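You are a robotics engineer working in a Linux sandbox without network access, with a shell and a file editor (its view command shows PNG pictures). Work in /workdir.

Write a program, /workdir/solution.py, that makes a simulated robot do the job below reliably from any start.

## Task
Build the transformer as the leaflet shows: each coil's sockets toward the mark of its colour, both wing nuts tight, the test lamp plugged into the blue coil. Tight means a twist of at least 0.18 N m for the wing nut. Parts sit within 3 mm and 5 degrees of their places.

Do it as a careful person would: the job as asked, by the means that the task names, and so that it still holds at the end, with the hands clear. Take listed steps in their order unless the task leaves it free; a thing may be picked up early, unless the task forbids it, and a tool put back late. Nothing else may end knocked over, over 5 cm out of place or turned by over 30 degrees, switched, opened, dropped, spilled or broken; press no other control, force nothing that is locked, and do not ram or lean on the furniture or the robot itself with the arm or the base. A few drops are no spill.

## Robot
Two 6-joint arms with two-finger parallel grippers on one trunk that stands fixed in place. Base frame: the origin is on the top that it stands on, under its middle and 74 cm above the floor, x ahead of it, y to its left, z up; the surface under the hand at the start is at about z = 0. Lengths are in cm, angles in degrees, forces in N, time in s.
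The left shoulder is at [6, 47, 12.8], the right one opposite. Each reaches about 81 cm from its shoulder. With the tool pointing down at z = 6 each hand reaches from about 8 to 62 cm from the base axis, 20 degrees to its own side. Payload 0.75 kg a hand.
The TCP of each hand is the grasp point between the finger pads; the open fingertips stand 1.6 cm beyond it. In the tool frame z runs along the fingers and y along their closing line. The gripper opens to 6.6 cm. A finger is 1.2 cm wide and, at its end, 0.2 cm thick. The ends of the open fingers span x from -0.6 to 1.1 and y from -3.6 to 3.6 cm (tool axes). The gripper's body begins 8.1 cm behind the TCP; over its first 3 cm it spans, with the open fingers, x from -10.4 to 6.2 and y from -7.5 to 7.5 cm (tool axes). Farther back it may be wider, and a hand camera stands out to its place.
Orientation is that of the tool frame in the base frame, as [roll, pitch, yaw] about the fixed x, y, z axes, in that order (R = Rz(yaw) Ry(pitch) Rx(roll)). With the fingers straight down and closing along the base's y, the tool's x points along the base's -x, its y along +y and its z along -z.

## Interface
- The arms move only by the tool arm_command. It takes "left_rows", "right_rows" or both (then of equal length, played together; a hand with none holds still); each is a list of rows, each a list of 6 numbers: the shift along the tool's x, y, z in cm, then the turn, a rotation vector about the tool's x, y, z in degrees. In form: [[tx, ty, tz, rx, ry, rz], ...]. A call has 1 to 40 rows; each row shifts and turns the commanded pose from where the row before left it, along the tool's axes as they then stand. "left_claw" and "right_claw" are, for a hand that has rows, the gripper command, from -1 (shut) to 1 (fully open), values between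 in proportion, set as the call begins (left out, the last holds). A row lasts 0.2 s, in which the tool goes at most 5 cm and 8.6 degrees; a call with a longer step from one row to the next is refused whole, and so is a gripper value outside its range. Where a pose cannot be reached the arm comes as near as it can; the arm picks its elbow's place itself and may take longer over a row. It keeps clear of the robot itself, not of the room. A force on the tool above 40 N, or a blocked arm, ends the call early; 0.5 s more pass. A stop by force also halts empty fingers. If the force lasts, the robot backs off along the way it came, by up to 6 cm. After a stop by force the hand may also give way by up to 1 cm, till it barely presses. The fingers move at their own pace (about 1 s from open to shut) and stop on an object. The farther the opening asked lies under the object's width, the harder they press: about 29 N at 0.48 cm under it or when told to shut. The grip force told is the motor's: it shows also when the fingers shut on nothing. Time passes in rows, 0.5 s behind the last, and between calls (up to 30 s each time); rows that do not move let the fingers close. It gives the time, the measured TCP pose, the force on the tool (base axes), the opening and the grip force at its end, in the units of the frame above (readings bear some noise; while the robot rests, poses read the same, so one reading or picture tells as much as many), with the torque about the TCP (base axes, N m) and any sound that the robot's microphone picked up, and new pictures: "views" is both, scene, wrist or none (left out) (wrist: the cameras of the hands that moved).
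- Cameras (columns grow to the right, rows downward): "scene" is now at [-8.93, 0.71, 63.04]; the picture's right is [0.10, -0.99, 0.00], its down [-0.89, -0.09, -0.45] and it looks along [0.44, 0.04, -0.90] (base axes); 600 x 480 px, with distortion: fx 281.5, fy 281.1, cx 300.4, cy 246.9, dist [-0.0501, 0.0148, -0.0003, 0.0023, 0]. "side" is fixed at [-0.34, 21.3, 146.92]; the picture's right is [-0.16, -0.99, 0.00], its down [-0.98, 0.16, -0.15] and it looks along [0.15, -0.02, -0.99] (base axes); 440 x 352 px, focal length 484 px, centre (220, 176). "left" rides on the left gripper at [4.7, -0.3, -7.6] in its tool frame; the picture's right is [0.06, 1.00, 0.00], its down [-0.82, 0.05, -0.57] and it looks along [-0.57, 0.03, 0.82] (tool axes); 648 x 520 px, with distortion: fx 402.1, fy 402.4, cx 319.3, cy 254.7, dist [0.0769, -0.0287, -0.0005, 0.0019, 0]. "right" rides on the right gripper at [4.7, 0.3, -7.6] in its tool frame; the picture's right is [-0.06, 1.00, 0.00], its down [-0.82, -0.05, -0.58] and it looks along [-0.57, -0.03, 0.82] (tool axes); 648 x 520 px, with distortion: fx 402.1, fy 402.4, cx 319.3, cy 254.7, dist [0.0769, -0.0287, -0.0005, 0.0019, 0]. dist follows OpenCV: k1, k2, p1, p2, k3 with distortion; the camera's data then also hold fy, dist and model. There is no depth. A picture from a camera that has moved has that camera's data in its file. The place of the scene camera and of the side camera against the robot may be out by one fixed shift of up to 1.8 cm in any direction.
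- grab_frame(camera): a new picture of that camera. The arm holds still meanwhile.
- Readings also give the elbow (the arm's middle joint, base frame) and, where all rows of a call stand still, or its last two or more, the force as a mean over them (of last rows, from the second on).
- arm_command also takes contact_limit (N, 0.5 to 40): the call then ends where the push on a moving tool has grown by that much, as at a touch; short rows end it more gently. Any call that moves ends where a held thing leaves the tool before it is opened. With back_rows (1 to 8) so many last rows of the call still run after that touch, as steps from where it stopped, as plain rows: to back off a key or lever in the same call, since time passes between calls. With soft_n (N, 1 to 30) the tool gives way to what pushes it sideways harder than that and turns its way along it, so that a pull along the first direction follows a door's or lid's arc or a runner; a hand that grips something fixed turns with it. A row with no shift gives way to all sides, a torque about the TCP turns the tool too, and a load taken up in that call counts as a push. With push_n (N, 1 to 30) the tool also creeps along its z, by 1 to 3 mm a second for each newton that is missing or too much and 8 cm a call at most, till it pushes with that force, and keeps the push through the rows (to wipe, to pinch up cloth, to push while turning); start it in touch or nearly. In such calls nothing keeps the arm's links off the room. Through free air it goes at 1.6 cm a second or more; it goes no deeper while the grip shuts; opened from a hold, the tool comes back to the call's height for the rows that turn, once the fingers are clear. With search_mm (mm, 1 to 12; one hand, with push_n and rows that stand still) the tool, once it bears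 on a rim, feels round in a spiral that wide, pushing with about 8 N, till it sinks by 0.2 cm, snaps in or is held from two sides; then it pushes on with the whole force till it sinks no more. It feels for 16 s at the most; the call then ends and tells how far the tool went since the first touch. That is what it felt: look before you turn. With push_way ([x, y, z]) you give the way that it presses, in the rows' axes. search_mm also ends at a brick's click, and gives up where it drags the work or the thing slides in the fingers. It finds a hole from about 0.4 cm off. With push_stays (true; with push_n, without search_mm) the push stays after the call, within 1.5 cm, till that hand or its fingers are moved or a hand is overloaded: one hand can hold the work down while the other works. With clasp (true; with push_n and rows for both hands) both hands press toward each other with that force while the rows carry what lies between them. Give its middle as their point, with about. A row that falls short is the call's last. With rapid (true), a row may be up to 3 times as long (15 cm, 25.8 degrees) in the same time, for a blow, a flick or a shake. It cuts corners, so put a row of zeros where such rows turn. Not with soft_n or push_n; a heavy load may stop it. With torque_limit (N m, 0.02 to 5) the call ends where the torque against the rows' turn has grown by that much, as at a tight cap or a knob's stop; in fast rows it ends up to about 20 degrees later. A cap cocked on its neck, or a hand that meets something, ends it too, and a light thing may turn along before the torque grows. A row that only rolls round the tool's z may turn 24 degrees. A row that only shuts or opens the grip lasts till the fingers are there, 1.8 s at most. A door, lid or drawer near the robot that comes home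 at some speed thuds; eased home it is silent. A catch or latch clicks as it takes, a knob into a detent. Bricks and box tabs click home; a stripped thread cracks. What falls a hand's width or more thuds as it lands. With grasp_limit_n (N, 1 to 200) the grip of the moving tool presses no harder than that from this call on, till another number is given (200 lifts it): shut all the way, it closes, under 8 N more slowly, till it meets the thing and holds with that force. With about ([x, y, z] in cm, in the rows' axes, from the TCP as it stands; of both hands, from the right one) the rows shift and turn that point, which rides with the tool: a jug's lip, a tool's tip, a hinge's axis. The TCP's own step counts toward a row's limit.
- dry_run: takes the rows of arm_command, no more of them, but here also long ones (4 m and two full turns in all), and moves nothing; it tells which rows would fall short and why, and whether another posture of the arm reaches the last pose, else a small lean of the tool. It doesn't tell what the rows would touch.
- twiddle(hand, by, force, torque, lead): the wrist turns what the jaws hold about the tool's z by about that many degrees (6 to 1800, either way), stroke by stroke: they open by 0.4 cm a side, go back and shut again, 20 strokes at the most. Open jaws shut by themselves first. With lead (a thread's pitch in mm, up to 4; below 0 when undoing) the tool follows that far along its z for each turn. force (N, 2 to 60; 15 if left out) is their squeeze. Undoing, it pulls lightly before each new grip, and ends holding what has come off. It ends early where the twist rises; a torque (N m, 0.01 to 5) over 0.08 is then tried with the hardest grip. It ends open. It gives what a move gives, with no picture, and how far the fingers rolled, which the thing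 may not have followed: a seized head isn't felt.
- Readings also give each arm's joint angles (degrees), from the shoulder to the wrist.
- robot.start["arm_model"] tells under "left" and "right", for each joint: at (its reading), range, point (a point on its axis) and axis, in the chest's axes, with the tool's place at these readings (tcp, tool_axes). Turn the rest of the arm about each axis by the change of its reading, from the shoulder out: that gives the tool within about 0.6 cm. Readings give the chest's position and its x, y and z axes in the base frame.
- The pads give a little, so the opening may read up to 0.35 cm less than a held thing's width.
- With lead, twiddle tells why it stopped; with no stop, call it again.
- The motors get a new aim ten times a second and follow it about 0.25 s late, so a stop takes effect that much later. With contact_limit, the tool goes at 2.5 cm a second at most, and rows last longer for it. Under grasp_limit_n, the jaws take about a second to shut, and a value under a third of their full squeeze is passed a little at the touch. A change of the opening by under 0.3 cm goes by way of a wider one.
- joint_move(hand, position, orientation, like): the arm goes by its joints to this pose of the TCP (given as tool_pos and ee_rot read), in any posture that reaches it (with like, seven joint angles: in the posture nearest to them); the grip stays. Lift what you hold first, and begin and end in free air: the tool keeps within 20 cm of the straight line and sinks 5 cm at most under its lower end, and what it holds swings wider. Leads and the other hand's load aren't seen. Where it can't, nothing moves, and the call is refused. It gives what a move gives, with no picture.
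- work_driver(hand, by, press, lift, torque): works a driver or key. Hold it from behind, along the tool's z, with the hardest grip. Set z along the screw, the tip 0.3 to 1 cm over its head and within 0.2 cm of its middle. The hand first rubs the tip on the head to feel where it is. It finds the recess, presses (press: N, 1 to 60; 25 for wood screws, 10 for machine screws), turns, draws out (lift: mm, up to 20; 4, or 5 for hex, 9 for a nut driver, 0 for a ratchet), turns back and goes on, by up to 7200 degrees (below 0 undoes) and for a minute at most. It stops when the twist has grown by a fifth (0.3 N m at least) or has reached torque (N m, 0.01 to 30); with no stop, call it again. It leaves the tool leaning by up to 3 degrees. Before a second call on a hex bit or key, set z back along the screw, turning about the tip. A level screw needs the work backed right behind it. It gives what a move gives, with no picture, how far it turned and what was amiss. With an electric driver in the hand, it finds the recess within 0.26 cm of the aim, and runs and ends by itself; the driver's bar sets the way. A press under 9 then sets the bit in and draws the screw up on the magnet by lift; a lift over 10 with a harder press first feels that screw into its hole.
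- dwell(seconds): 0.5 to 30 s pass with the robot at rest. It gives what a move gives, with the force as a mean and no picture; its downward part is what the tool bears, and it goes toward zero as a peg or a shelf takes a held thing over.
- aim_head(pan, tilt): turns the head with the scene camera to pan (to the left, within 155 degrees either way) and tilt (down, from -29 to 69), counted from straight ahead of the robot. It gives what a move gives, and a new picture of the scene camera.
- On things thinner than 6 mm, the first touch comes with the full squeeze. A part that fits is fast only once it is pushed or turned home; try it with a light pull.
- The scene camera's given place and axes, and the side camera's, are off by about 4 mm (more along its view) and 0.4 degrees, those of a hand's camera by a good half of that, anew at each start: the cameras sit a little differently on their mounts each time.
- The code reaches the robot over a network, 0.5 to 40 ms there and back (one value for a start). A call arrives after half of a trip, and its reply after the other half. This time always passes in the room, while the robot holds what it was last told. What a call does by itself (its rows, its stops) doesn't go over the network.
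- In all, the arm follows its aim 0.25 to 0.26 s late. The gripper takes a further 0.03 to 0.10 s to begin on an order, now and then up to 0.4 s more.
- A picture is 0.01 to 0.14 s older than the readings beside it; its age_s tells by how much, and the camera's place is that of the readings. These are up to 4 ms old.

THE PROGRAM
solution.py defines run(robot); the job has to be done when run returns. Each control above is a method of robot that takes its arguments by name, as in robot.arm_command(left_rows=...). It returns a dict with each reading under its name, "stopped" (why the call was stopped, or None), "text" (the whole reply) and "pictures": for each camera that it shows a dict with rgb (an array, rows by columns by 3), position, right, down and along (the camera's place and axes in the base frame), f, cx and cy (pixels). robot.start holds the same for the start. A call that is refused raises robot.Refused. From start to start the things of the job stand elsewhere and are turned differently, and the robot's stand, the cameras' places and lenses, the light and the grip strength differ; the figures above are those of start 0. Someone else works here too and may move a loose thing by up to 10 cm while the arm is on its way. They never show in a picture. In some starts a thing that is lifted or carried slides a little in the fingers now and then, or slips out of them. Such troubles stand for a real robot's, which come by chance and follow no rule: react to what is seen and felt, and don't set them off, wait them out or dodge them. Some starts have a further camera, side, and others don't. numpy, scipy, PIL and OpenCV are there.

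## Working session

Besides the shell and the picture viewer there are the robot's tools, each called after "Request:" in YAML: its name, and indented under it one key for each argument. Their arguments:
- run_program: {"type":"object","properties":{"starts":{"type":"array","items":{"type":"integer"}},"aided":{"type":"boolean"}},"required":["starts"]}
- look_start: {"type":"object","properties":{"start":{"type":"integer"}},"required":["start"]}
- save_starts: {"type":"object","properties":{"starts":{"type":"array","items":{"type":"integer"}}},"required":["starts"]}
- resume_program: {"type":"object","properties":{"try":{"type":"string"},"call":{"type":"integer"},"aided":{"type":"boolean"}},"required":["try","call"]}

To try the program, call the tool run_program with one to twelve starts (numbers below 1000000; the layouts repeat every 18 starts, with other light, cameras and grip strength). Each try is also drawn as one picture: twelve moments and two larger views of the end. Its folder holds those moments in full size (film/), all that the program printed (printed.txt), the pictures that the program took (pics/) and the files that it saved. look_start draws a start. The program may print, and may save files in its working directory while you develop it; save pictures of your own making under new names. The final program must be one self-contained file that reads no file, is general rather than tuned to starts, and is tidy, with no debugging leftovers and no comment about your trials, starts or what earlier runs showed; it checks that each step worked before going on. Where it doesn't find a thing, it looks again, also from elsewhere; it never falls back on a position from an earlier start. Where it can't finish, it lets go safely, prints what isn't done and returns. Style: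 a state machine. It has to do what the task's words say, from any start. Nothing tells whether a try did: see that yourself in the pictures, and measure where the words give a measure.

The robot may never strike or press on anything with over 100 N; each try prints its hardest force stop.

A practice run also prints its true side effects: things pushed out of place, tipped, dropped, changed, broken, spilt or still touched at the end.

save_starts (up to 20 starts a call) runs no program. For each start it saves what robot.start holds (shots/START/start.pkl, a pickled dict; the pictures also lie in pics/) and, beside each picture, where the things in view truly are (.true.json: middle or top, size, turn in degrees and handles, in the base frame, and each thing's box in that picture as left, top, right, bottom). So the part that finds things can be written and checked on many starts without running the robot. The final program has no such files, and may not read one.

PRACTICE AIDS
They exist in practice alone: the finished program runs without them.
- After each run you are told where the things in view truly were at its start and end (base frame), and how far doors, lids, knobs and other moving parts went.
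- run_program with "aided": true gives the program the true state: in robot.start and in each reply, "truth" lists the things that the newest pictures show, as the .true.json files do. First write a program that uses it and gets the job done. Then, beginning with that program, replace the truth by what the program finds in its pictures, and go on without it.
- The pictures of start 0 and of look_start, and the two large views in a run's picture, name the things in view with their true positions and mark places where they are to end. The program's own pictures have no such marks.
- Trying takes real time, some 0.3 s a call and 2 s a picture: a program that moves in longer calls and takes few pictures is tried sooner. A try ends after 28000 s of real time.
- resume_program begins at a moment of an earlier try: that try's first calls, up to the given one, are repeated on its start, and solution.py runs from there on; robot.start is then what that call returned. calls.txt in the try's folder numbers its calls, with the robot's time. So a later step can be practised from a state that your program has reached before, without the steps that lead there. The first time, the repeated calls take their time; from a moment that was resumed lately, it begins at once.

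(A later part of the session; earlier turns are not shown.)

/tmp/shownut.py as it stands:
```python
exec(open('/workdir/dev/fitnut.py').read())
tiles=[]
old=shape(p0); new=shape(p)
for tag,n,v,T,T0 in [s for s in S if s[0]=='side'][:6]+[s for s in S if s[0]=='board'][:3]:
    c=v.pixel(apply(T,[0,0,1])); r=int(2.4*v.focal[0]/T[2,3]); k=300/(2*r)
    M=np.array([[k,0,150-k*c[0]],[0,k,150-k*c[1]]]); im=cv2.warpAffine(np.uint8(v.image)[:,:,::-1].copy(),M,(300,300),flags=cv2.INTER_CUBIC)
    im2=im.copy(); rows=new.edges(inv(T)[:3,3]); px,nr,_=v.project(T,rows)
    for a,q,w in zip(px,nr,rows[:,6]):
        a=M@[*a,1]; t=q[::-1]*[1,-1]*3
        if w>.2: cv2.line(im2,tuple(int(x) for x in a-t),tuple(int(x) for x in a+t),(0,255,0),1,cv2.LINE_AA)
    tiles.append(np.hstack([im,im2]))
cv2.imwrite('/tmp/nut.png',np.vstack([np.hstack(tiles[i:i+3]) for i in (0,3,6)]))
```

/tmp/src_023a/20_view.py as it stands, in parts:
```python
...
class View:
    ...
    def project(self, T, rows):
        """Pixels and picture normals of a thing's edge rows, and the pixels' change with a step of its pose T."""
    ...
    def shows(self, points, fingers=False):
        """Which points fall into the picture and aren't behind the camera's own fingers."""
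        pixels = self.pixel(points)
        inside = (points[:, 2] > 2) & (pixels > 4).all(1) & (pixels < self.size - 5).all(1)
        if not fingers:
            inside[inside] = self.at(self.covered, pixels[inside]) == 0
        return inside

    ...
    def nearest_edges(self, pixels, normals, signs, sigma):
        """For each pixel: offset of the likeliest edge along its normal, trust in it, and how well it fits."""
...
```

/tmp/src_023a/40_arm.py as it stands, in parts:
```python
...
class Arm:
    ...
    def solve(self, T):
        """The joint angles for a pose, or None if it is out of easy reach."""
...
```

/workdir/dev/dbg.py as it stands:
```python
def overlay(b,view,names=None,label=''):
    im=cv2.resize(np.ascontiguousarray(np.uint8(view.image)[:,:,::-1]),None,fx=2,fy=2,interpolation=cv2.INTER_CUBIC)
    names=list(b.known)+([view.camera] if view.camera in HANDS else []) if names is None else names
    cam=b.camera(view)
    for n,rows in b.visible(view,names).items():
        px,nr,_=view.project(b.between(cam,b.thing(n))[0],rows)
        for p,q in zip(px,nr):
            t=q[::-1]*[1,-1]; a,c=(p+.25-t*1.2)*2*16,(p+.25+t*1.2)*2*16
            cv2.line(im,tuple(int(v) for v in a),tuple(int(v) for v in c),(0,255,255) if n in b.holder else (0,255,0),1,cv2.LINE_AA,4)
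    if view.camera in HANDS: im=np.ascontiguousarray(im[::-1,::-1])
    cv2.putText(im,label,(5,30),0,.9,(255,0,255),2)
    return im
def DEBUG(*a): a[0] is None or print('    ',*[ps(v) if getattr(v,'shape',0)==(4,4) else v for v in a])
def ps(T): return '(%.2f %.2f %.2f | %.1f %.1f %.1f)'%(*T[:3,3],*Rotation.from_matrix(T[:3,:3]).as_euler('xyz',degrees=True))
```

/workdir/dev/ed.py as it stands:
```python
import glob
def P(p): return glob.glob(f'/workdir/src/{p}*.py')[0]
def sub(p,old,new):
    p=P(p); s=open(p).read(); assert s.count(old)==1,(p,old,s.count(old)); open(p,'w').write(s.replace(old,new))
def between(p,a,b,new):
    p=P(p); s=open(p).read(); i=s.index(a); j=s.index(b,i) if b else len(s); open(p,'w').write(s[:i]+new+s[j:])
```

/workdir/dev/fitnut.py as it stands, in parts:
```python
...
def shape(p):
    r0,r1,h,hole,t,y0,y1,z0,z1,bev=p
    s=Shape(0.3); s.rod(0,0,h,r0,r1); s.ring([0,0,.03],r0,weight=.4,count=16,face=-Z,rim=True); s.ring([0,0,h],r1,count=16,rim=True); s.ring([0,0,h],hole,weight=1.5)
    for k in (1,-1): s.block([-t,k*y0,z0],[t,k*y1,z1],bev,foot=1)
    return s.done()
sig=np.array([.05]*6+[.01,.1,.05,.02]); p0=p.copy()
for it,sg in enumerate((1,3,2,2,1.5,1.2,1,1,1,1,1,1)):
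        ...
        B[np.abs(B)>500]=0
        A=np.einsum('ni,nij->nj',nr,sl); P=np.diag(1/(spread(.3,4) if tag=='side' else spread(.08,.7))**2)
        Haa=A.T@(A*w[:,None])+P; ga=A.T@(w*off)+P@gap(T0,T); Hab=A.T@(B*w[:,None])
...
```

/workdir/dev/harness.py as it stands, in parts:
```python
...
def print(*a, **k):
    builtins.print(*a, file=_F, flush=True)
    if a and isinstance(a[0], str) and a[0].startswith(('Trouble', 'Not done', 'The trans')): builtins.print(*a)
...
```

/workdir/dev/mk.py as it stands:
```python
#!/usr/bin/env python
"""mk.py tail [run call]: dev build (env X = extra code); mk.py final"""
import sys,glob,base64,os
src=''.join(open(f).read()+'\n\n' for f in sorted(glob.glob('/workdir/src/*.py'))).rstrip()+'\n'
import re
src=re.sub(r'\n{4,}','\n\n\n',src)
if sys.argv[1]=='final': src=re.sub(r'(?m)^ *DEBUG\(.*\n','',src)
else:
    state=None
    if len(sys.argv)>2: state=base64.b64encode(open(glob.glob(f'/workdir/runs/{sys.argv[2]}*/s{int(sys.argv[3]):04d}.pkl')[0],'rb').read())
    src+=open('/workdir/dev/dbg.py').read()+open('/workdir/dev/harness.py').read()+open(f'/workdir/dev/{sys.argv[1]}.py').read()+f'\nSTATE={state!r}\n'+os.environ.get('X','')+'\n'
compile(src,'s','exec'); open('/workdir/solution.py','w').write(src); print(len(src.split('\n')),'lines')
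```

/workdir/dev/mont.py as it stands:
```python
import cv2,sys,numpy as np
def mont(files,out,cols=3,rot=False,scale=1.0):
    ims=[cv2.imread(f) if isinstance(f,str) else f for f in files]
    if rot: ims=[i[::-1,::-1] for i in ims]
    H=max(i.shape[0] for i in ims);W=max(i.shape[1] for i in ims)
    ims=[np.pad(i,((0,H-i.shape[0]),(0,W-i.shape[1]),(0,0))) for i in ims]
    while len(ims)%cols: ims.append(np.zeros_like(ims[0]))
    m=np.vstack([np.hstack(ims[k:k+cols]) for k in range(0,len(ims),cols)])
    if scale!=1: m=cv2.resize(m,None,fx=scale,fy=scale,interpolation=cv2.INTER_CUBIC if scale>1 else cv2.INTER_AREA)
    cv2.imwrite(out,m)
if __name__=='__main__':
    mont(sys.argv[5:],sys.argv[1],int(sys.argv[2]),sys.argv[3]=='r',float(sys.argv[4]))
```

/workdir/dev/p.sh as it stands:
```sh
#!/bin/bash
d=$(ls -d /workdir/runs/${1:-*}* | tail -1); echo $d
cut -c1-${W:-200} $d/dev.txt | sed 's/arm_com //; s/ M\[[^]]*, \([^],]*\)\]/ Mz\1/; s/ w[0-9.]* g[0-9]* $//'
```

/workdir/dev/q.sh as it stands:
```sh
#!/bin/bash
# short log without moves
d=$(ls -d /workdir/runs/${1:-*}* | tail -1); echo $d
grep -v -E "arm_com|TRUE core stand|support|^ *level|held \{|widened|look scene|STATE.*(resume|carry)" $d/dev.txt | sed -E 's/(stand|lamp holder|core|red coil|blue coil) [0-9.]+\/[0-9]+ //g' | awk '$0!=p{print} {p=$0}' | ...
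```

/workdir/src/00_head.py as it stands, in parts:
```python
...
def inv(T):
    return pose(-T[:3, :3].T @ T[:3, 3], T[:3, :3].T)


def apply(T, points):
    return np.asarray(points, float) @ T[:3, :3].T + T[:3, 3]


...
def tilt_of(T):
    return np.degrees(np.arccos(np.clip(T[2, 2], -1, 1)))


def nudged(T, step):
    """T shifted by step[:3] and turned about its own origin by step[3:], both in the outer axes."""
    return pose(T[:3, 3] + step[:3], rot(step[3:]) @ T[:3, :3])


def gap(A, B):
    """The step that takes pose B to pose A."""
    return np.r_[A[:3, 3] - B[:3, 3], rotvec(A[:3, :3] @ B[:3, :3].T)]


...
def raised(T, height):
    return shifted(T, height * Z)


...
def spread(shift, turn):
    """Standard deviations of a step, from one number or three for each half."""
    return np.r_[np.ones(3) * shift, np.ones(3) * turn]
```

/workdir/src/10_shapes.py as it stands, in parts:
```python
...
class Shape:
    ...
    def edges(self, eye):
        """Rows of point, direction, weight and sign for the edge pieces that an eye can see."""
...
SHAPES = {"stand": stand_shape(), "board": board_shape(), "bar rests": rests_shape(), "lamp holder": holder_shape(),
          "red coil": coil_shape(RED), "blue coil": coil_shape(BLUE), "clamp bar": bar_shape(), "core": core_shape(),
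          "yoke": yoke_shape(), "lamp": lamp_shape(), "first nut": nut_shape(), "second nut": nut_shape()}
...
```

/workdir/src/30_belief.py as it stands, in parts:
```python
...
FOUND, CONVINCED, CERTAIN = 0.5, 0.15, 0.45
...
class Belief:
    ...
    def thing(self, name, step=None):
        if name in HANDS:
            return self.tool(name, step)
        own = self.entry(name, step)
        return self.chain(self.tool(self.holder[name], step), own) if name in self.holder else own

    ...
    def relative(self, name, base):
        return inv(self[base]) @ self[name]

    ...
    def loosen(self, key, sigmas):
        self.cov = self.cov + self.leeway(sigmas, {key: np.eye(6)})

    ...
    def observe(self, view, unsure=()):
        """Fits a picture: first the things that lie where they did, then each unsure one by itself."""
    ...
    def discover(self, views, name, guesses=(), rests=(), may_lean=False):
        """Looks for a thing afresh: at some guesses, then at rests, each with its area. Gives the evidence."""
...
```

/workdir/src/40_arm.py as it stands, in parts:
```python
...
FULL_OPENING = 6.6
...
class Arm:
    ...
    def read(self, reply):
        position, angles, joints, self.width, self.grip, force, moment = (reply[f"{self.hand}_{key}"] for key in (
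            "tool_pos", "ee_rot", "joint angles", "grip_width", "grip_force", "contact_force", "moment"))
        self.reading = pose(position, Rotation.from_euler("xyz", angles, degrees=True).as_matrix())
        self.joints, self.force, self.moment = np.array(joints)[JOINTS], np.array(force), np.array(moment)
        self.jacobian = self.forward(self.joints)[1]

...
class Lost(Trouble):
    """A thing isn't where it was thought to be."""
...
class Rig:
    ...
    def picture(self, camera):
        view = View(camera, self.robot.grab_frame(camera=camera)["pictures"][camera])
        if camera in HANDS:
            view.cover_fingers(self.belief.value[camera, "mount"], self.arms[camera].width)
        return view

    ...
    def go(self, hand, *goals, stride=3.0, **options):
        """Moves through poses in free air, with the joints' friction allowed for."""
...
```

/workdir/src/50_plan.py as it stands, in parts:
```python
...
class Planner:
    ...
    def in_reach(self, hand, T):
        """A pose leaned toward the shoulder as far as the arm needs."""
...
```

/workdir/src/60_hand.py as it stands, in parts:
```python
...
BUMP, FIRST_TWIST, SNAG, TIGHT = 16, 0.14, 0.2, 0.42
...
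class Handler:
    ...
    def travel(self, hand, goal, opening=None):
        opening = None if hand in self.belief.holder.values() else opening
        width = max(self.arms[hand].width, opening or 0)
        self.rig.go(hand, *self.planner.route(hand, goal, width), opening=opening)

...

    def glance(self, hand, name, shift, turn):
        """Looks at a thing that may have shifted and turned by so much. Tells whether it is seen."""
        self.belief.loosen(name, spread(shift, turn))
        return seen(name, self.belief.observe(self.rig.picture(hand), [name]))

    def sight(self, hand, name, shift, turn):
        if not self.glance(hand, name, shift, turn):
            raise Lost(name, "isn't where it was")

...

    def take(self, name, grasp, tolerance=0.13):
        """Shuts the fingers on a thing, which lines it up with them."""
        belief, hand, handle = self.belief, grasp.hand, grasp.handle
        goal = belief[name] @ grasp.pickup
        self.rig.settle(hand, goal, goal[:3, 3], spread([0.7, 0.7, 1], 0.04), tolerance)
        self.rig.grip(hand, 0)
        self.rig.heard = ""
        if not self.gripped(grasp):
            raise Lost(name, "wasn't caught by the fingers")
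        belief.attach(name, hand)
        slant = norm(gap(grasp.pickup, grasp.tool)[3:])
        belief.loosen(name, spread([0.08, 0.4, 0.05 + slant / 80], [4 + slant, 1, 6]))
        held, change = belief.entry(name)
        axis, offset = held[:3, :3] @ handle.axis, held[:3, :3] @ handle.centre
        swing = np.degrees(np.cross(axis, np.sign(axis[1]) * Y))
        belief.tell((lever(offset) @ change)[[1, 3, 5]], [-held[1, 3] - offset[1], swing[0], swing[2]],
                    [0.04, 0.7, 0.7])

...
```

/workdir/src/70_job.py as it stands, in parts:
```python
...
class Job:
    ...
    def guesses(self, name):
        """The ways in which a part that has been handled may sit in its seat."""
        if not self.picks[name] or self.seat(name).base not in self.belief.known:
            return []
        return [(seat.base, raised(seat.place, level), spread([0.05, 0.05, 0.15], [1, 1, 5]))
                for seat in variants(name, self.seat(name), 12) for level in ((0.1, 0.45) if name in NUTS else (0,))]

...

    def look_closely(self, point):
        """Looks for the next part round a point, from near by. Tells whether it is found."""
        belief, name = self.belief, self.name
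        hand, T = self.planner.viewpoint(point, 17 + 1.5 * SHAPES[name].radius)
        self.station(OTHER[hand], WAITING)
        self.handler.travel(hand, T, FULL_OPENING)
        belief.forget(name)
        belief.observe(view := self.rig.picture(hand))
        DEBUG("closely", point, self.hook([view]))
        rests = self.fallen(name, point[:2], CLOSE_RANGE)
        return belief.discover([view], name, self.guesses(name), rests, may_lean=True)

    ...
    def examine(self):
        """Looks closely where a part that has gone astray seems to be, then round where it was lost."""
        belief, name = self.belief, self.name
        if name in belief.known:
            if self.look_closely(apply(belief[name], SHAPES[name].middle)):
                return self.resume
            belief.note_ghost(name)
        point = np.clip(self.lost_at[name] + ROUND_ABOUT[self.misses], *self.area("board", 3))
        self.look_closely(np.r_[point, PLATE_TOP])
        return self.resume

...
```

View /tmp/nut.png

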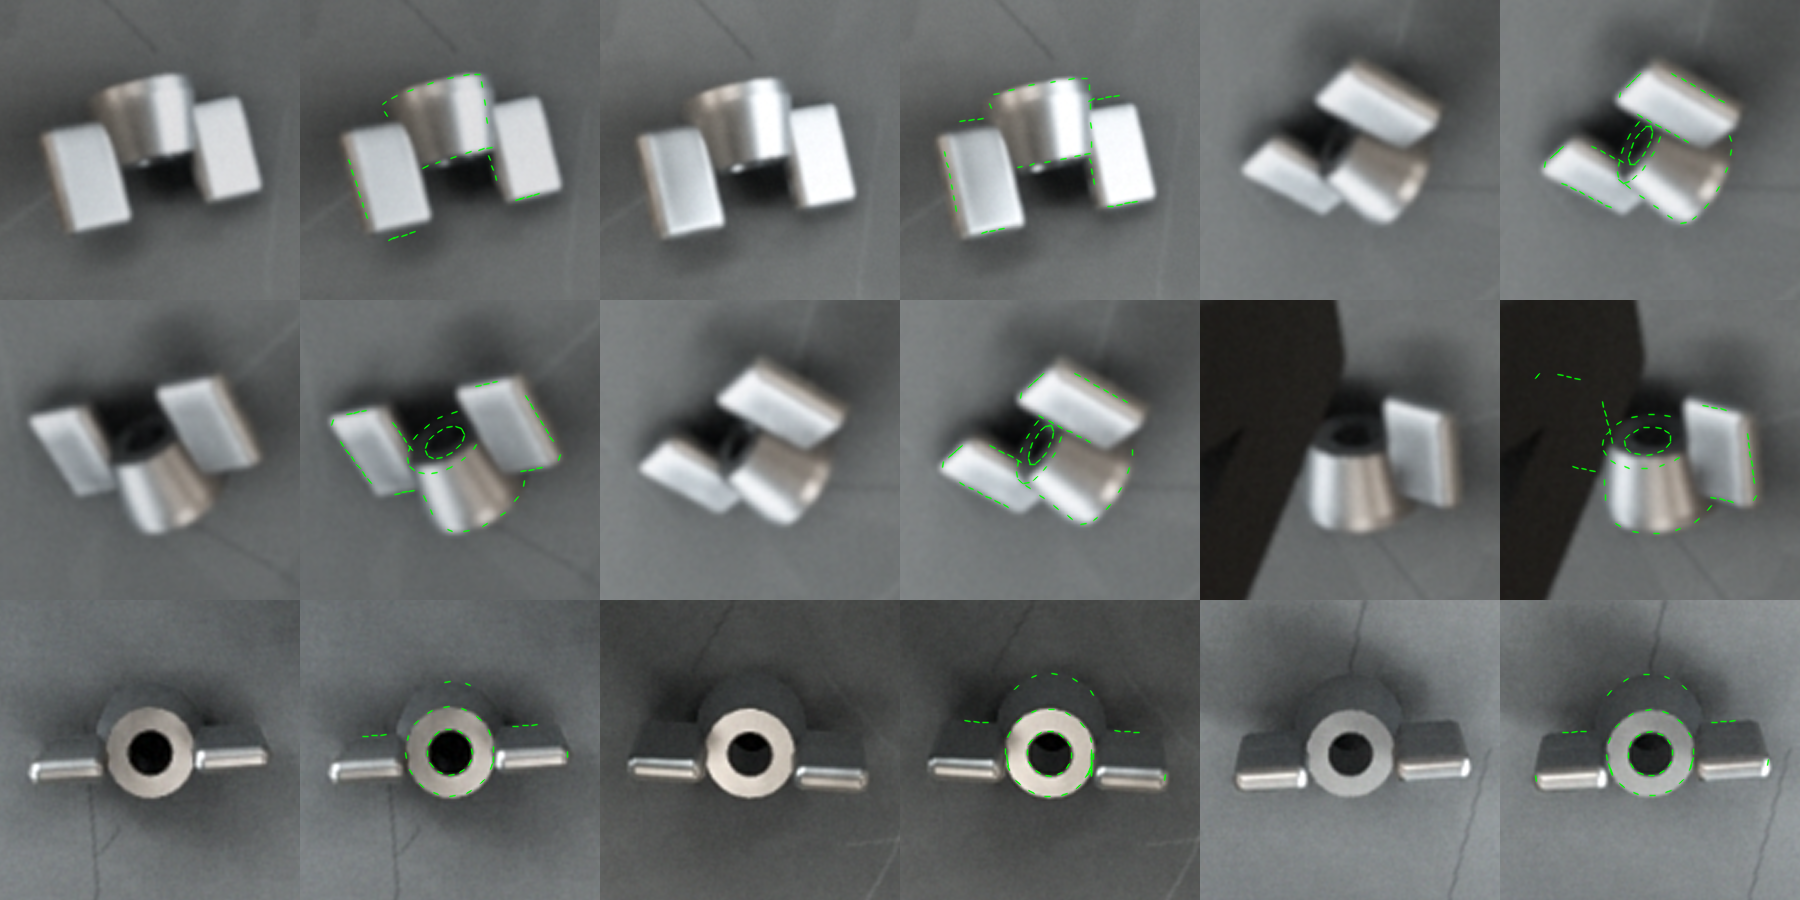

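```bash
cd /workdir; sed -i 's/sig=np.array(\[.05\]\*6+\[.01,.1,.05,.02\])/sig=np.array([.05]*6+[.01,.1,.05,.0002])/' dev/fitnut.py; sed -i 's/if w>.2:/if w>.05:/' /tmp/shownut.py; OPENBLAS_NUM_THREADS=1 timeout 560 python /tmp/shownut.py 2>&1 | tail -8
```

```text
{'side': 0.512, 'board': 0.779, 'held': 0.821} {'r0': 0.81, 'r1': 0.648, 'h': 1.209, 'hole': 0.327, 't': 0.142, 'y0': 0.619, 'y1': 1.68, 'z0': 0.382, 'z1': 2.056, 'bev': 0.125}
{'side': 0.639, 'board': 0.777, 'held': 0.779} {'r0': 0.795, 'r1': 0.641, 'h': 1.222, 'hole': 0.327, 't': 0.139, 'y0': 0.64, 'y1': 1.667, 'z0': 0.42, 'z1': 2.082, 'bev': 0.125}
{'side': 0.643, 'board': 0.788, 'held': 0.779} {'r0': 0.795, 'r1': 0.641, 'h': 1.223, 'hole': 0.326, 't': 0.138, 'y0': 0.633, 'y1': 1.672, 'z0': 0.425, 'z1': 2.087, 'bev': 0.125}
[0.6  0.63 0.67 0.67 0.69 0.62 0.67 0.58 0.67]
side [ 0.35  0.41 -0.31  1.74  1.28  3.68] [0.13 0.22 0.11 0.71 1.7  2.73]
board [-0.    0.    0.    0.07  0.11  0.06] [0.03 0.   0.03 0.21 0.41 0.18]
held [-0.   -0.    0.    0.02  0.02 -0.03] [0.03 0.   0.01 0.08 0.1  0.09]
```

View /tmp/nut.png

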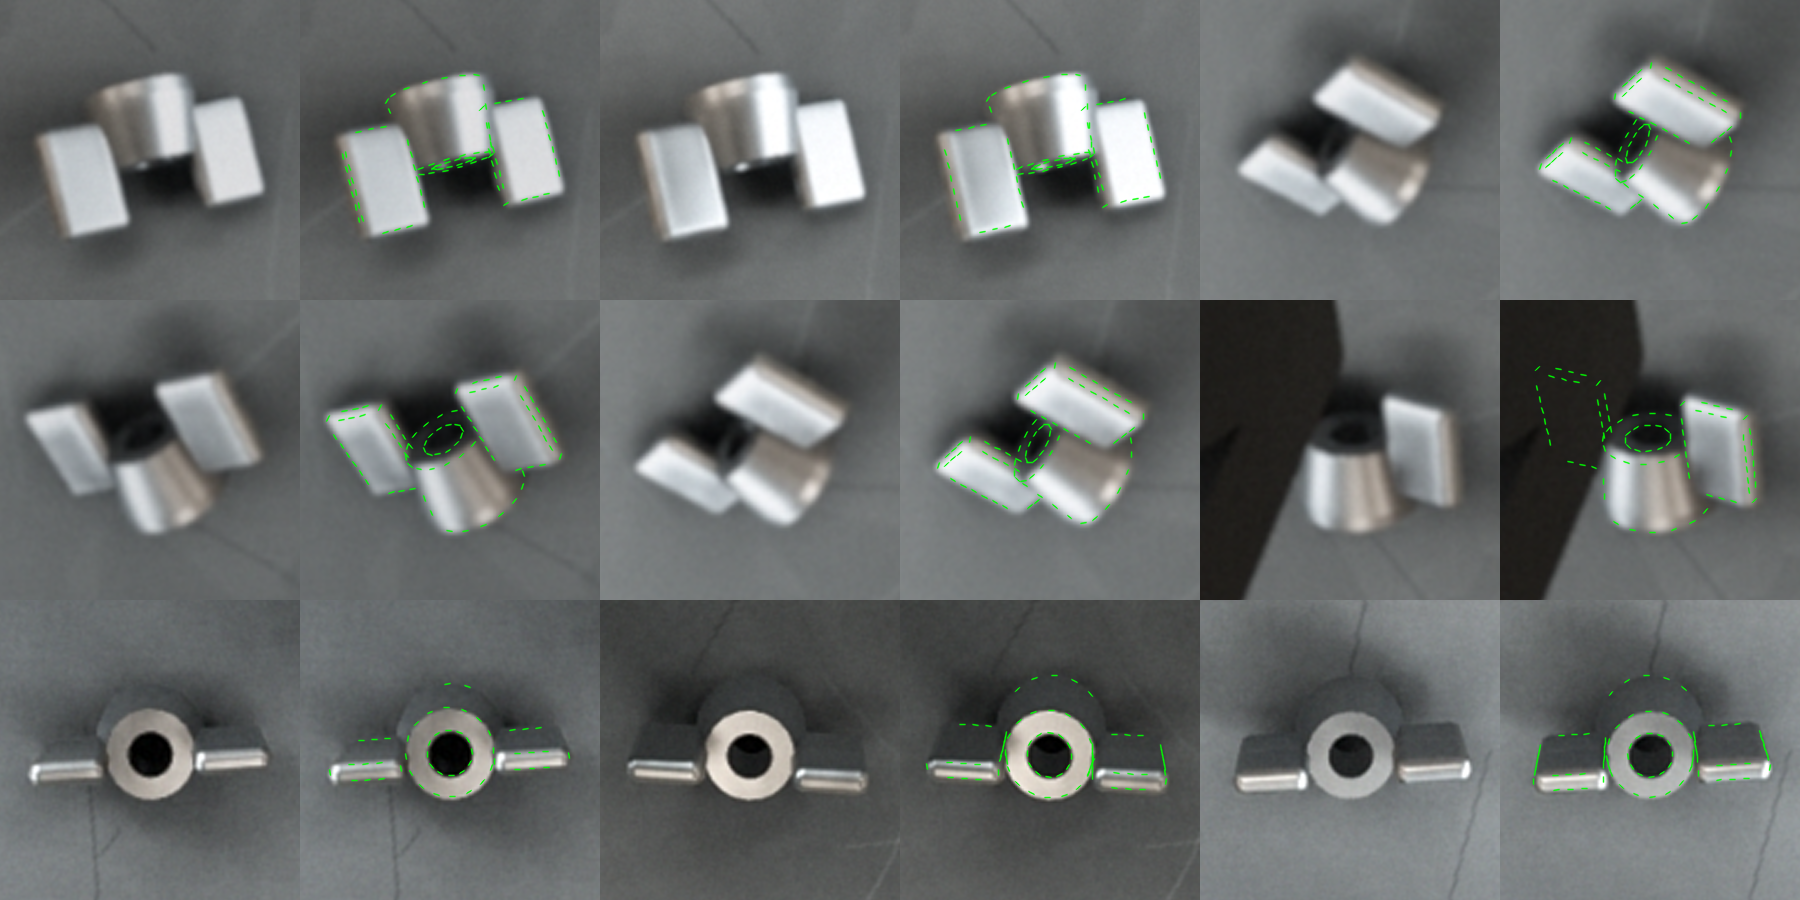

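```bash
cd /workdir; cat > /tmp/evnut.py <<'EOF'
exec(open('/workdir/dev/fitnut.py').read())
def ev(p):
    sh=shape(np.array(p)); fits=collections.defaultdict(list)
    for tag,n,v,T,T0 in S:
        T1=T
        for sg in (2,1.5,1.2,1,1,1):
            rows=sh.edges(inv(T)[:3,3]); ok=v.shows(apply(T,rows[:,:3])); px,nr,sl=v.project(T,rows); off,tr,me=v.nearest_edges(px,nr,rows[:,7],sg); w=rows[:,6]*tr*ok/sg**2
            A=np.einsum('ni,nij->nj',nr,sl); P=np.diag(1/(spread(.3,4) if tag=='side' else spread(.08,.7))**2)
            T=nudged(T,np.linalg.solve(A.T@(A*w[:,None])+P,A.T@(w*off)+P@gap(T1 if tag=='side' else T0,T)))
        fits[tag].append((me*ok)@rows[:,6]/(ok@rows[:,6]))
    print(p,{k:(round(float(np.mean(v)),3),round(float(np.min(v)),3)) for k,v in fits.items()})
ev([.81,.65,1.19,.335,.15,.6,1.7,.35,2.02,.125])
ev([.81,.65,1.19,.335,.15,.6,1.7,.42,2.02,.125])
ev([.81,.65,1.19,.335,.15,.6,1.7,.42,2.07,.125])
ev([.81,.65,1.19,.335,.15,.63,1.68,.42,2.02,.125])
ev([.80,.645,1.2,.33,.15,.62,1.68,.40,2.05,.125])
ev([.80,.645,1.2,.33,.15,.62,1.68,.40,2.02,.125])
ev([.80,.645,1.22,.33,.14,.63,1.67,.42,2.08,.125])
ev([.80,.645,1.2,.33,.16,.62,1.68,.40,2.05,.14])
ev([.80,.645,1.2,.33,.17,.62,1.68,.40,2.06,.16])
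EOF
OPENBLAS_NUM_THREADS=1 timeout 560 python /tmp/evnut.py 2>&1 | tail -9
```

```text
[0.81, 0.65, 1.19, 0.335, 0.15, 0.6, 1.7, 0.35, 2.02, 0.125] {'side': (0.601, 0.576), 'board': (0.791, 0.681), 'held': (0.822, 0.595)}
[0.81, 0.65, 1.19, 0.335, 0.15, 0.6, 1.7, 0.42, 2.02, 0.125] {'side': (0.629, 0.607), 'board': (0.771, 0.661), 'held': (0.798, 0.529)}
[0.81, 0.65, 1.19, 0.335, 0.15, 0.6, 1.7, 0.42, 2.07, 0.125] {'side': (0.638, 0.552), 'board': (0.753, 0.63), 'held': (0.757, 0.471)}
[0.81, 0.65, 1.19, 0.335, 0.15, 0.63, 1.68, 0.42, 2.02, 0.125] {'side': (0.636, 0.591), 'board': (0.78, 0.68), 'held': (0.784, 0.467)}
[0.8, 0.645, 1.2, 0.33, 0.15, 0.62, 1.68, 0.4, 2.05, 0.125] {'side': (0.642, 0.591), 'board': (0.788, 0.676), 'held': (0.796, 0.507)}
[0.8, 0.645, 1.2, 0.33, 0.15, 0.62, 1.68, 0.4, 2.02, 0.125] {'side': (0.634, 0.611), 'board': (0.796, 0.695), 'held': (0.806, 0.525)}
[0.8, 0.645, 1.22, 0.33, 0.14, 0.63, 1.67, 0.42, 2.08, 0.125] {'side': (0.653, 0.602), 'board': (0.785, 0.695), 'held': (0.787, 0.45)}
[0.8, 0.645, 1.2, 0.33, 0.16, 0.62, 1.68, 0.4, 2.05, 0.14] {'side': (0.642, 0.595), 'board': (0.789, 0.677), 'held': (0.798, 0.512)}
[0.8, 0.645, 1.2, 0.33, 0.17, 0.62, 1.68, 0.4, 2.06, 0.16] {'side': (0.648, 0.59), 'board': (0.786, 0.673), 'held': (0.792, 0.508)}
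```

```bash
cd /workdir; cat > /tmp/e.py <<'EOF'
from ed import *
between('60','    def glance(','    def take(','''    def sight(self, hand, name, shift, turn, least=FOUND):
        """Looks at a thing that may have shifted and turned by so much. What shows of it has to fit."""
        self.belief.loosen(name, spread(shift, turn))
        fits = self.belief.observe(self.rig.picture(hand), [name])
        if name in fits and fits[name][0] < least:
            raise Lost(name, "isn't where it was")

    def approach(self, name, grasp):
        """Brings the open fingers round a thing. One that has fallen over shows less well and may lie aslant."""
        rig, belief, hand = self.rig, self.belief, grasp.hand
        slant, least = (0.1, FOUND) if tilt_of(belief[name]) < 5 else (3, FOUND - 0.08)
        self.travel(hand, self.planner.in_reach(hand, raised(belief[name] @ grasp.pickup, 5)), FULL_OPENING)
        self.sight(hand, name, [0.3, 0.3, 0.02], [slant, slant, 3], least)
        rig.go(hand, raised(belief[name] @ grasp.pickup, 2.7), stride=1.2, opening=grasp.opening)
        self.sight(hand, name, [0.1, 0.1, 0.01], [0.1, 0.1, 1], least - 0.08)
        rig.go(hand, raised(belief[name] @ grasp.pickup, 0.5), stride=0.5, contact_limit=BUMP)
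        self.sight(hand, name, [0.1, 0.1, 0.01], [0.1, 0.1, 1], 0)

''')
sub('70','''    def look_closely(self, point):
        """Looks for the next part round a point, from near by. Tells whether it is found."""''','''    def look_closely(self, point, guesses=()):
        """Looks for the next part round a point, from near by. Tells whether it is found."""''')
sub('70','belief.discover([view], name, self.guesses(name), rests, may_lean=True)','belief.discover([view], name, [*guesses, *self.guesses(name)], rests, may_lean=True)')
sub('70','''            if self.look_closely(apply(belief[name], SHAPES[name].middle)):
''','''            guess = "stand", belief.relative(name, "stand"), spread([0.3, 0.3, 0.08], 5)
            if self.look_closely(apply(belief[name], SHAPES[name].middle), [guess]):
''')
EOF
PYTHONPATH=dev python /tmp/e.py; grep -n "glance" src/*.py; X="STOP=('screw','confirm')" python dev/mk.py job 022_start6 453
```

```text
2077 lines
```

Request:
resume_program:
  try: "022_start6"
  call: 453
  aided: true

```text
start 6: the program ran to its end; ended at 1191 s after 154 calls; force stops 0; side effects: tf nut l is still touched; picture: runs/024_start6/film.png
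truly, at the start (base frame, cm): iron core middle [35.6, 19.5, 4.6], turned -90.0 degrees; red coil middle [24.5, 22.8, 3.1], turned -82.0 degrees; blue coil middle [24.8, 14.1, 3.1], turned -96.0 degrees; iron yoke middle [38.4, -27.5, 2.0], turned -4.0 degrees; clamp bar middle [29.8, -22.5, 2.2], turned -90.0 degrees; wing nut middle [20.9, -16.0, 2.0], turned -160.0 degrees; wing nut middle [23.3, -21.2, 2.0], turned -160.0 degrees; test lamp middle [22.1, -27.5, 3.8], turned -90.0 degrees; core stand middle [25.3, -2.0, 7.2], turned -90.0 degrees; grey work board middle [30.6, -2.0, 1.3], turned -90.0 degrees; red banana plug middle [22.0, 36.0, 0.6], turned 94.0 degrees; red patch lead middle [37.0, 38.0, 0.2]; knurled nut middle [21.9, -44.5, 1.7], turned 180.0 degrees; red banana plug middle [22.0, 40.0, 0.6], turned 117.0 degrees; transformer leaflet middle [60.6, 36.5, 13.3], turned -90.0 degrees; yellow banana plug middle [22.0, 42.4, 0.6], turned -95.0 degrees
truly, at the end (base frame, cm): iron core middle [26.6, -2.0, 6.4], turned -90.0 degrees; red coil middle [25.2, 1.6, 6.9], turned -89.0 degrees; blue coil middle [25.3, -5.8, 6.9], turned -89.0 degrees; iron yoke middle [26.6, -2.0, 10.4], turned 91.0 degrees; clamp bar middle [26.6, -2.1, 11.8], turned 90.0 degrees; wing nut middle [26.6, 5.8, 13.8], turned 45.0 degrees; wing nut middle [26.6, -9.8, 13.2], turned 101.0 degrees; test lamp middle [22.1, -27.5, 3.8], turned -90.0 degrees; core stand middle [25.4, -2.0, 7.2], turned -90.0 degrees; grey work board middle [30.6, -2.0, 1.3], turned -90.0 degrees; knurled nut middle [21.9, -44.5, 1.7], turned 180.0 degrees; class computer middle [34.1, -54.0, 3.7], turned 0.0 degrees; repair board middle [40.1, -50.5, 0.5], turned 0.0 degrees; air duct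 middle [52.3, -45.0, 1.7], turned 0.0 degrees; red banana plug middle [22.0, 36.0, 0.6], turned 94.0 degrees; red patch lead middle [37.0, 38.0, 0.2]
Trouble at the second nut: the second nut wasn't caught by the fingers.
Trouble at the second nut: the second nut seems to lie where no grasp takes it to its place.
Trouble at the second nut: the second nut wasn't caught by the fingers.
Trouble at the second nut: the second nut wasn't caught by the fingers.
solution.py:1864: UserWarning: Gimbal lock detected. Setting third angle to zero since it is not possible to uniquely determine all angles.
  DEBUG("grasp", self.grasp.hand, self.grasp.pickup, self.grasp.opening, self.grasp.seat.base, self.grasp.seat.place)
Trouble at the second nut: the second nut has slipped.
Trouble at the second nut: the second nut isn't where it was.
```

```bash
cd /workdir; W=210 dev/q.sh 024 | head -170
```

```text
/workdir/runs/024_start6
victims []
== STATE 453 survey second nut
  #458 look right clamp bar 0.81/80 yoke 0.68/25 lamp 0.63/65 first nut 0.59/57
  #458 look left clamp bar 0.83/72 yoke 0.61/12 lamp 0.69/51 first nut 0.47/66
   TRUE wing nut [39.9, 10.8, 1.8] 179.0 90 [0.4, 3.1]
   TRUE wing nut [26.6, -9.8, 13.2] 101.0 0 [12.2, 14.2]
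     cand second nut right 0.32 (39.89 12.17 1.80 | 90.0 70.0 -1.3) False
     cand second nut left 0.43 (39.90 9.75 1.80 | -90.0 70.0 1.6) False
== STATE 458 choose second nut
     grasp left (-0.94 -0.63 1.94 | 153.0 50.0 180.0) 5.0 board (-7.50 -10.00 0.00 | 0.0 0.0 90.0)
== STATE 458 pick second nut
  #461 look left second nut 0.48/53
   TRUE wing nut [39.9, 10.8, 1.8] 179.0 90 [0.4, 3.1]
   TRUE wing nut [26.6, -9.8, 13.2] 101.0 0 [12.2, 14.2]
  #463 look left second nut 0.52/49
  #465 look left second nut 0.51/62
Trouble at the second nut: the second nut wasn't caught by the fingers.
   TRUE wing nut [40.0, 11.7, 2.6] 168.0 90 [0.8, 4.5]
   TRUE wing nut [26.6, -9.8, 13.2] 101.0 0 [12.2, 14.2]
== STATE 471 recover second nut
== STATE 473 survey second nut
  #478 look right clamp bar 0.81/80 yoke 0.69/25 lamp 0.66/63 first nut 0.66/54
  #478 look left clamp bar 0.84/76 yoke 0.68/12 lamp 0.72/51 first nut 0.42/66
   TRUE wing nut [41.3, 11.5, 1.8] 167.0 90 [0.4, 3.1]
   TRUE wing nut [26.6, -9.8, 13.2] 101.0 0 [12.2, 14.2]
     cand second nut scene 0.12 (41.05 10.54 1.80 | 90.0 70.0 167.1) False
== STATE 478 examine second nut
  #481 look left blue coil 0.61/7
   TRUE wing nut [41.3, 11.5, 1.8] 167.0 90 [0.4, 3.1]
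   TRUE wing nut [26.6, -9.8, 13.2] 101.0 0 [12.2, 14.2]
     closely [40.06  9.45  2.8 ] 
== STATE 481 survey second nut
  #486 look right clamp bar 0.80/76 yoke 0.77/23 lamp 0.68/33 first nut 0.60/68
  #486 look left clamp bar 0.73/78 yoke 0.69/22 lamp 0.68/66 first nut 0.52/75
   TRUE wing nut [41.3, 11.5, 1.8] 167.0 90 [0.4, 3.1]
   TRUE wing nut [26.6, -9.8, 13.2] 101.0 0 [12.2, 14.2]
     cand second nut scene 0.15 (52.07 20.95 3.02 | 180.0 -0.0 -179.9) False
== STATE 486 examine second nut
  #489 look left 
   TRUE wing nut [41.3, 11.5, 1.8] 167.0 90 [0.4, 3.1]
   TRUE wing nut [26.6, -9.8, 13.2] 101.0 0 [12.2, 14.2]
     closely [46.2   9.45  2.8 ] 
     cand second nut left 0.18 (40.92 9.68 0.82 | 90.0 70.0 167.3) False
== STATE 489 choose second nut
Trouble at the second nut: the second nut seems to lie where no grasp takes it to its place.
   TRUE wing nut [41.3, 11.5, 1.8] 167.0 90 [0.4, 3.1]
   TRUE wing nut [26.6, -9.8, 13.2] 101.0 0 [12.2, 14.2]
== STATE 489 recover second nut
== STATE 492 survey second nut
  #497 look right clamp bar 0.80/76 yoke 0.78/23 lamp 0.66/35 first nut 0.60/68
  #497 look left clamp bar 0.73/78 yoke 0.66/22 lamp 0.73/66 first nut 0.51/75
   TRUE wing nut [41.3, 11.5, 1.8] 167.0 90 [0.4, 3.1]
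   TRUE wing nut [26.6, -9.8, 13.2] 101.0 0 [12.2, 14.2]
     cand second nut scene 0.13 (41.46 9.76 2.26 | 180.0 56.0 -139.3) False
     cand second nut scene 0.16 (52.10 20.79 3.03 | -180.0 -0.0 -179.1) False
== STATE 497 examine second nut
  #500 look left 
   TRUE wing nut [41.3, 11.5, 1.8] 167.0 90 [0.4, 3.1]
   TRUE wing nut [26.6, -9.8, 13.2] 101.0 0 [12.2, 14.2]
     closely [52.1  20.79  2.02] 
  #502 look left 
   TRUE wing nut [41.3, 11.5, 1.8] 167.0 90 [0.4, 3.1]
   TRUE wing nut [26.6, -9.8, 13.2] 101.0 0 [12.2, 14.2]
     closely [46.21  9.45  2.8 ] 
== STATE 502 survey second nut
  #507 look right clamp bar 0.70/67 yoke 0.52/28 lamp 0.79/39
  #507 look left clamp bar 0.68/53 yoke 0.36/28 lamp 0.69/27 first nut 0.48/65
   TRUE wing nut [41.3, 11.5, 1.8] 167.0 90 [0.4, 3.1]
   TRUE wing nut [26.6, -9.8, 13.2] 101.0 0 [12.2, 14.2]
     cand second nut left 0.25 (41.09 10.36 1.82 | 90.0 70.0 167.0) False
== STATE 507 examine second nut
  #510 look left 
   TRUE wing nut [41.3, 11.5, 1.8] 167.0 90 [0.4, 3.1]
   TRUE wing nut [26.6, -9.8, 13.2] 101.0 0 [12.2, 14.2]
     closely [41.32 11.37  1.82] 
     cand second nut left 0.35 (41.22 10.23 1.63 | 69.7 69.2 146.4) False
== STATE 510 choose second nut
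     grasp left (-0.79 0.63 2.09 | -153.0 40.0 -180.0) 5.0 board (-7.50 -12.50 0.00 | 0.0 0.0 90.0)
== STATE 510 pick second nut
  #512 look left second nut 0.50/75
   TRUE wing nut [41.3, 11.5, 1.8] 167.0 90 [0.4, 3.1]
   TRUE wing nut [26.6, -9.8, 13.2] 101.0 0 [12.2, 14.2]
  #514 look left second nut 0.45/75
   TRUE wing nut [41.3, 11.5, 1.8] 167.0 90 [0.4, 3.1]
   TRUE wing nut [26.6, -9.8, 13.2] 101.0 0 [12.2, 14.2]
  #516 look left second nut 0.49/76
   TRUE wing nut [41.3, 11.5, 1.8] 167.0 90 [0.4, 3.1]
   TRUE wing nut [26.6, -9.8, 13.2] 101.0 0 [12.2, 14.2]
Trouble at the second nut: the second nut wasn't caught by the fingers.
   TRUE wing nut [41.2, 12.0, 2.7] -172.0 89 [0.8, 4.5]
   TRUE wing nut [26.6, -9.8, 13.2] 101.0 0 [12.2, 14.2]
== STATE 519 recover second nut
== STATE 522 survey second nut
  #527 look right clamp bar 0.72/66 yoke 0.48/28 lamp 0.82/35
  #527 look left clamp bar 0.68/48 yoke 0.39/28 lamp 0.70/29 first nut 0.52/65
   TRUE wing nut [39.6, 11.7, 1.8] -172.0 90 [0.4, 3.1]
   TRUE wing nut [26.6, -9.8, 13.2] 101.0 0 [12.2, 14.2]
     cand second nut right 0.15 (39.32 13.00 1.82 | 90.0 70.0 8.1) False
     cand second nut scene 0.27 (39.32 13.01 1.82 | 90.0 70.0 8.2) False
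     cand second nut left 0.31 (39.70 10.57 1.82 | -90.0 70.0 11.4) False
     cand second nut scene 0.52 (39.66 10.60 1.81 | -90.0 70.0 8.8) False
== STATE 527 choose second nut
     grasp left (-0.94 -0.63 1.94 | 153.0 50.0 180.0) 5.0 board (-10.00 -12.50 0.00 | 0.0 0.0 90.0)
== STATE 527 pick second nut
  #530 look left second nut 0.46/50
   TRUE wing nut [39.6, 11.7, 1.8] -172.0 90 [0.4, 3.1]
   TRUE wing nut [26.6, -9.8, 13.2] 101.0 0 [12.2, 14.2]
  #532 look left second nut 0.52/40
  #534 look left second nut 0.48/62
   TRUE wing nut [39.6, 11.7, 1.8] -172.0 90 [0.4, 3.1]
   TRUE wing nut [26.6, -9.8, 13.2] 101.0 0 [12.2, 14.2]
Trouble at the second nut: the second nut wasn't caught by the fingers.
   TRUE wing nut [38.6, 8.5, 1.8] 73.0 90 [0.4, 3.1]
   TRUE wing nut [26.6, -9.8, 13.2] 101.0 0 [12.2, 14.2]
== STATE 536 recover second nut
== STATE 538 survey second nut
  #543 look right clamp bar 0.71/67 yoke 0.49/28 lamp 0.80/39 first nut 0.86/6
  #543 look left clamp bar 0.67/48 yoke 0.38/28 lamp 0.72/29 first nut 0.48/65
   TRUE wing nut [38.6, 8.5, 1.8] 73.0 90 [0.4, 3.1]
   TRUE wing nut [26.6, -9.8, 13.2] 101.0 0 [12.2, 14.2]
     cand second nut left 0.45 (37.60 8.69 1.83 | 90.0 70.0 73.4) False
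     cand second nut right 0.52 (37.57 8.70 1.84 | 90.0 70.0 73.5) False
== STATE 543 choose second nut
     grasp left (-1.33 0.36 1.15 | 15.0 90.0 0.0) 4.6 board (-7.50 -15.56 0.45 | 0.0 34.0 90.0)
== STATE 543 pick second nut
  #546 look left second nut 0.58/88
  #548 look left second nut 0.56/86
  #550 look left second nut 0.50/82
  #555 look left  | second nut (1.09 0.00 1.33 | -48.9 -89.8 49.0)
Trouble at the second nut: the second nut has slipped.
   TRUE wing nut [38.7, 8.3, 3.6] 73.0 90 [2.3, 4.9]
   TRUE wing nut [26.6, -9.8, 13.2] 101.0 0 [12.2, 14.2]
== STATE 555 recover second nut
   TRUE wing nut [38.7, 8.3, 3.6] 73.0 90 [2.3, 4.9]
   TRUE wing nut [26.6, -9.8, 13.2] 101.0 0 [12.2, 14.2]
== STATE 555 put_down second nut
  #557 look left | second nut (1.36 0.01 0.75 | -146.4 -88.9 146.4)
   TRUE wing nut [37.4, 12.5, 2.3] 9.0 35 [0.8, 3.7]
   TRUE wing nut [26.6, -9.8, 13.2] 101.0 0 [12.2, 14.2]
== STATE 561 release second nut
  #566 look left clamp bar 0.82/13 first nut 0.65/37 second nut 0.02/9
   TRUE wing nut [37.4, 13.2, 2.0] 14.0 0 [1.0, 3.0]
   TRUE wing nut [26.6, -9.8, 13.2] 101.0 0 [12.2, 14.2]
Trouble at the second nut: the second nut isn't where it was.
   TRUE wing nut [37.4, 13.2, 2.0] 14.0 0 [1.0, 3.0]
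   TRUE wing nut [26.6, -9.8, 13.2] 101.0 0 [12.2, 14.2]
== STATE 566 recover second nut
== STATE 569 survey second nut
  #574 look right clamp bar 0.82/80 yoke 0.65/25 lamp 0.67/63 first nut 0.57/57
  #574 look left clamp bar 0.86/73 yoke 0.71/12 lamp 0.70/51 first nut 0.40/67
   TRUE wing nut [37.4, 13.2, 2.0] 14.0 0 [1.0, 3.0]
   TRUE wing nut [26.6, -9.8, 13.2] 101.0 0 [12.2, 14.2]
     cand second nut left 0.20 (37.44 13.12 0.98 | -0.0 0.0 105.1) False
== STATE 574 examine second nut
  #577 look left blue coil 0.61/8
   TRUE wing nut [37.4, 13.2, 2.0] 14.0 0 [1.0, 3.0]
   TRUE wing nut [26.6, -9.8, 13.2] 101.0 0 [12.2, 14.2]
     closely [37.45 13.04  1.97] 
     cand second nut left 0.22 (37.48 13.15 0.93 | -0.6 0.8 104.8) False
== STATE 577 choose second nut
     grasp left (0.00 0.00 1.97 | 180.0 0.0 0.0) 5.0 stand (0.00 7.80 9.40 | 0.0 0.0 135.0)
== STATE 577 pick second nut
  #579 look left second nut 0.68/70
  #581 look left second nut 0.71/64
  #583 look left second nut 0.70/69
  #589 look left  | second nut (0.08 0.01 1.84 | -179.4 0.2 -0.4)
   TRUE wing nut [37.3, 13.0, 4.1] 14.0 0 [3.1, 5.2]
   TRUE wing nut [26.6, -9.8, 13.2] 101.0 0 [12.2, 14.2]
== STATE 589 place second nut
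```

```bash
cd /workdir; W=170 dev/p.sh 024 | grep -E "#(46[3-9]|47[01]|51[5-9]|53[3-6]|55[0-5]) "; python dev/mont.py /tmp/m.png 3 n 0.45 runs/024_start6/o0463l.jpg runs/024_start6/o0465l.jpg runs/024_start6/o0516l.jpg runs/024_start6/o0550l.jpg runs/024_start6/o0555l.jpg runs/024_start6/o0557l.jpg
```

```text
  #463 look left second nut 0.52/49
  #464 789s l p[39.32, 11.5, 2.27] F[-0.2, -0.1, 2.6] Mz-0.14 w4.99 g0 ['stops so far: 1, the hardest at 43 N']
  #465 look left second nut 0.51/62
  #466 790s l p[39.31, 11.36, 1.67] F[-4.2, 3.0, 2.4] Mz0.0 w4.99 g0 ['stops so far: 1, the hardest at 43 N']
  #467 791s l p[39.6, 11.47, 1.8] F[-5.4, 2.7, -0.3] Mz0.12 w4.99 g0 ['stops so far: 1, the hardest at 43 N']
  #468 792s l p[39.64, 11.51, 1.79] F[-0.9, 1.2, 1.6] Mz0.07 w4.99 g0 ['stops so far: 1, the hardest at 43 N']
  #469 793s l p[39.63, 11.51, 1.78] F[-0.3, 0.1, 1.8] Mz0.05 w4.99 g0 ['stops so far: 1, the hardest at 43 N']
  #470 794s l p[39.52, 11.59, 1.68] F[4.2, -2.7, 3.0] Mz-0.11 w5.02 g1 ['stops so far: 1, the hardest at 43 N']
  #471 796s l p[39.4, 11.61, 1.61] F[0.0, -0.2, 3.1] Mz0.05 w1.39 g32 ['stops so far: 1, the hardest at 43 N']
  #515 1003s l p[40.35, 11.79, 2.45] F[0.8, -0.9, 2.2] Mz-0.16 w4.99 g0 ['stops so far: 1, the hardest at 43 N']
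  #516 look left second nut 0.49/76
  #517 1005s l p[40.38, 11.92, 2.02] F[2.2, -0.7, 2.3] Mz-0.15 w4.99 g0 ['stops so far: 1, the hardest at 43 N']
  #518 1006s l p[40.22, 11.88, 1.88] F[0.0, 0.5, -0.4] Mz-0.07 w4.99 g0 ['stops so far: 1, the hardest at 43 N']
  #519 1007s l p[40.22, 11.91, 1.85] F[-1.3, 0.4, 1.4] Mz0.0 w1.39 g32 ['stops so far: 1, the hardest at 43 N']
  #533 1046s l p[38.79, 12.39, 2.13] F[-1.0, 1.2, 1.9] Mz-0.06 w4.99 g0 ['stops so far: 1, the hardest at 43 N']
  #534 look left second nut 0.48/62
  #535 1047s l p[38.71, 12.44, 1.65] F[2.6, -1.2, 1.4] Mz-0.16 w4.99 g0 ['stops so far: 1, the hardest at 43 N']
  #536 1048s l p[38.66, 12.42, 1.64] F[-1.4, -0.1, 1.3] Mz0.09 w0.00 g22 ['stops so far: 1, the hardest at 43 N']
  #550 look left second nut 0.50/82
  #551 1087s l p[39.15, 8.09, 2.93] F[1.0, -1.8, 2.1] Mz0.05 w4.61 g0 ['stops so far: 1, the hardest at 43 N']
  #552 1088s l p[39.12, 8.15, 2.86] F[0.3, -2.2, 2.4] Mz0.05 w4.61 g0 ['stops so far: 1, the hardest at 43 N']
  #553 1089s l p[38.97, 7.86, 2.68] F[2.7, -4.4, 4.0] Mz0.06 w3.28 g32 ['stops so far: 1, the hardest at 43 N']
  #554 1090s l p[39.1, 7.85, 4.53] F[2.6, -4.1, -2.6] Mz-0.06 w3.28 g32 ['stops so far: 1, the hardest at 43 N']
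  #555 look left  | second nut (1.09 0.00 1.33 | -48.9 -89.8 49.0)
```

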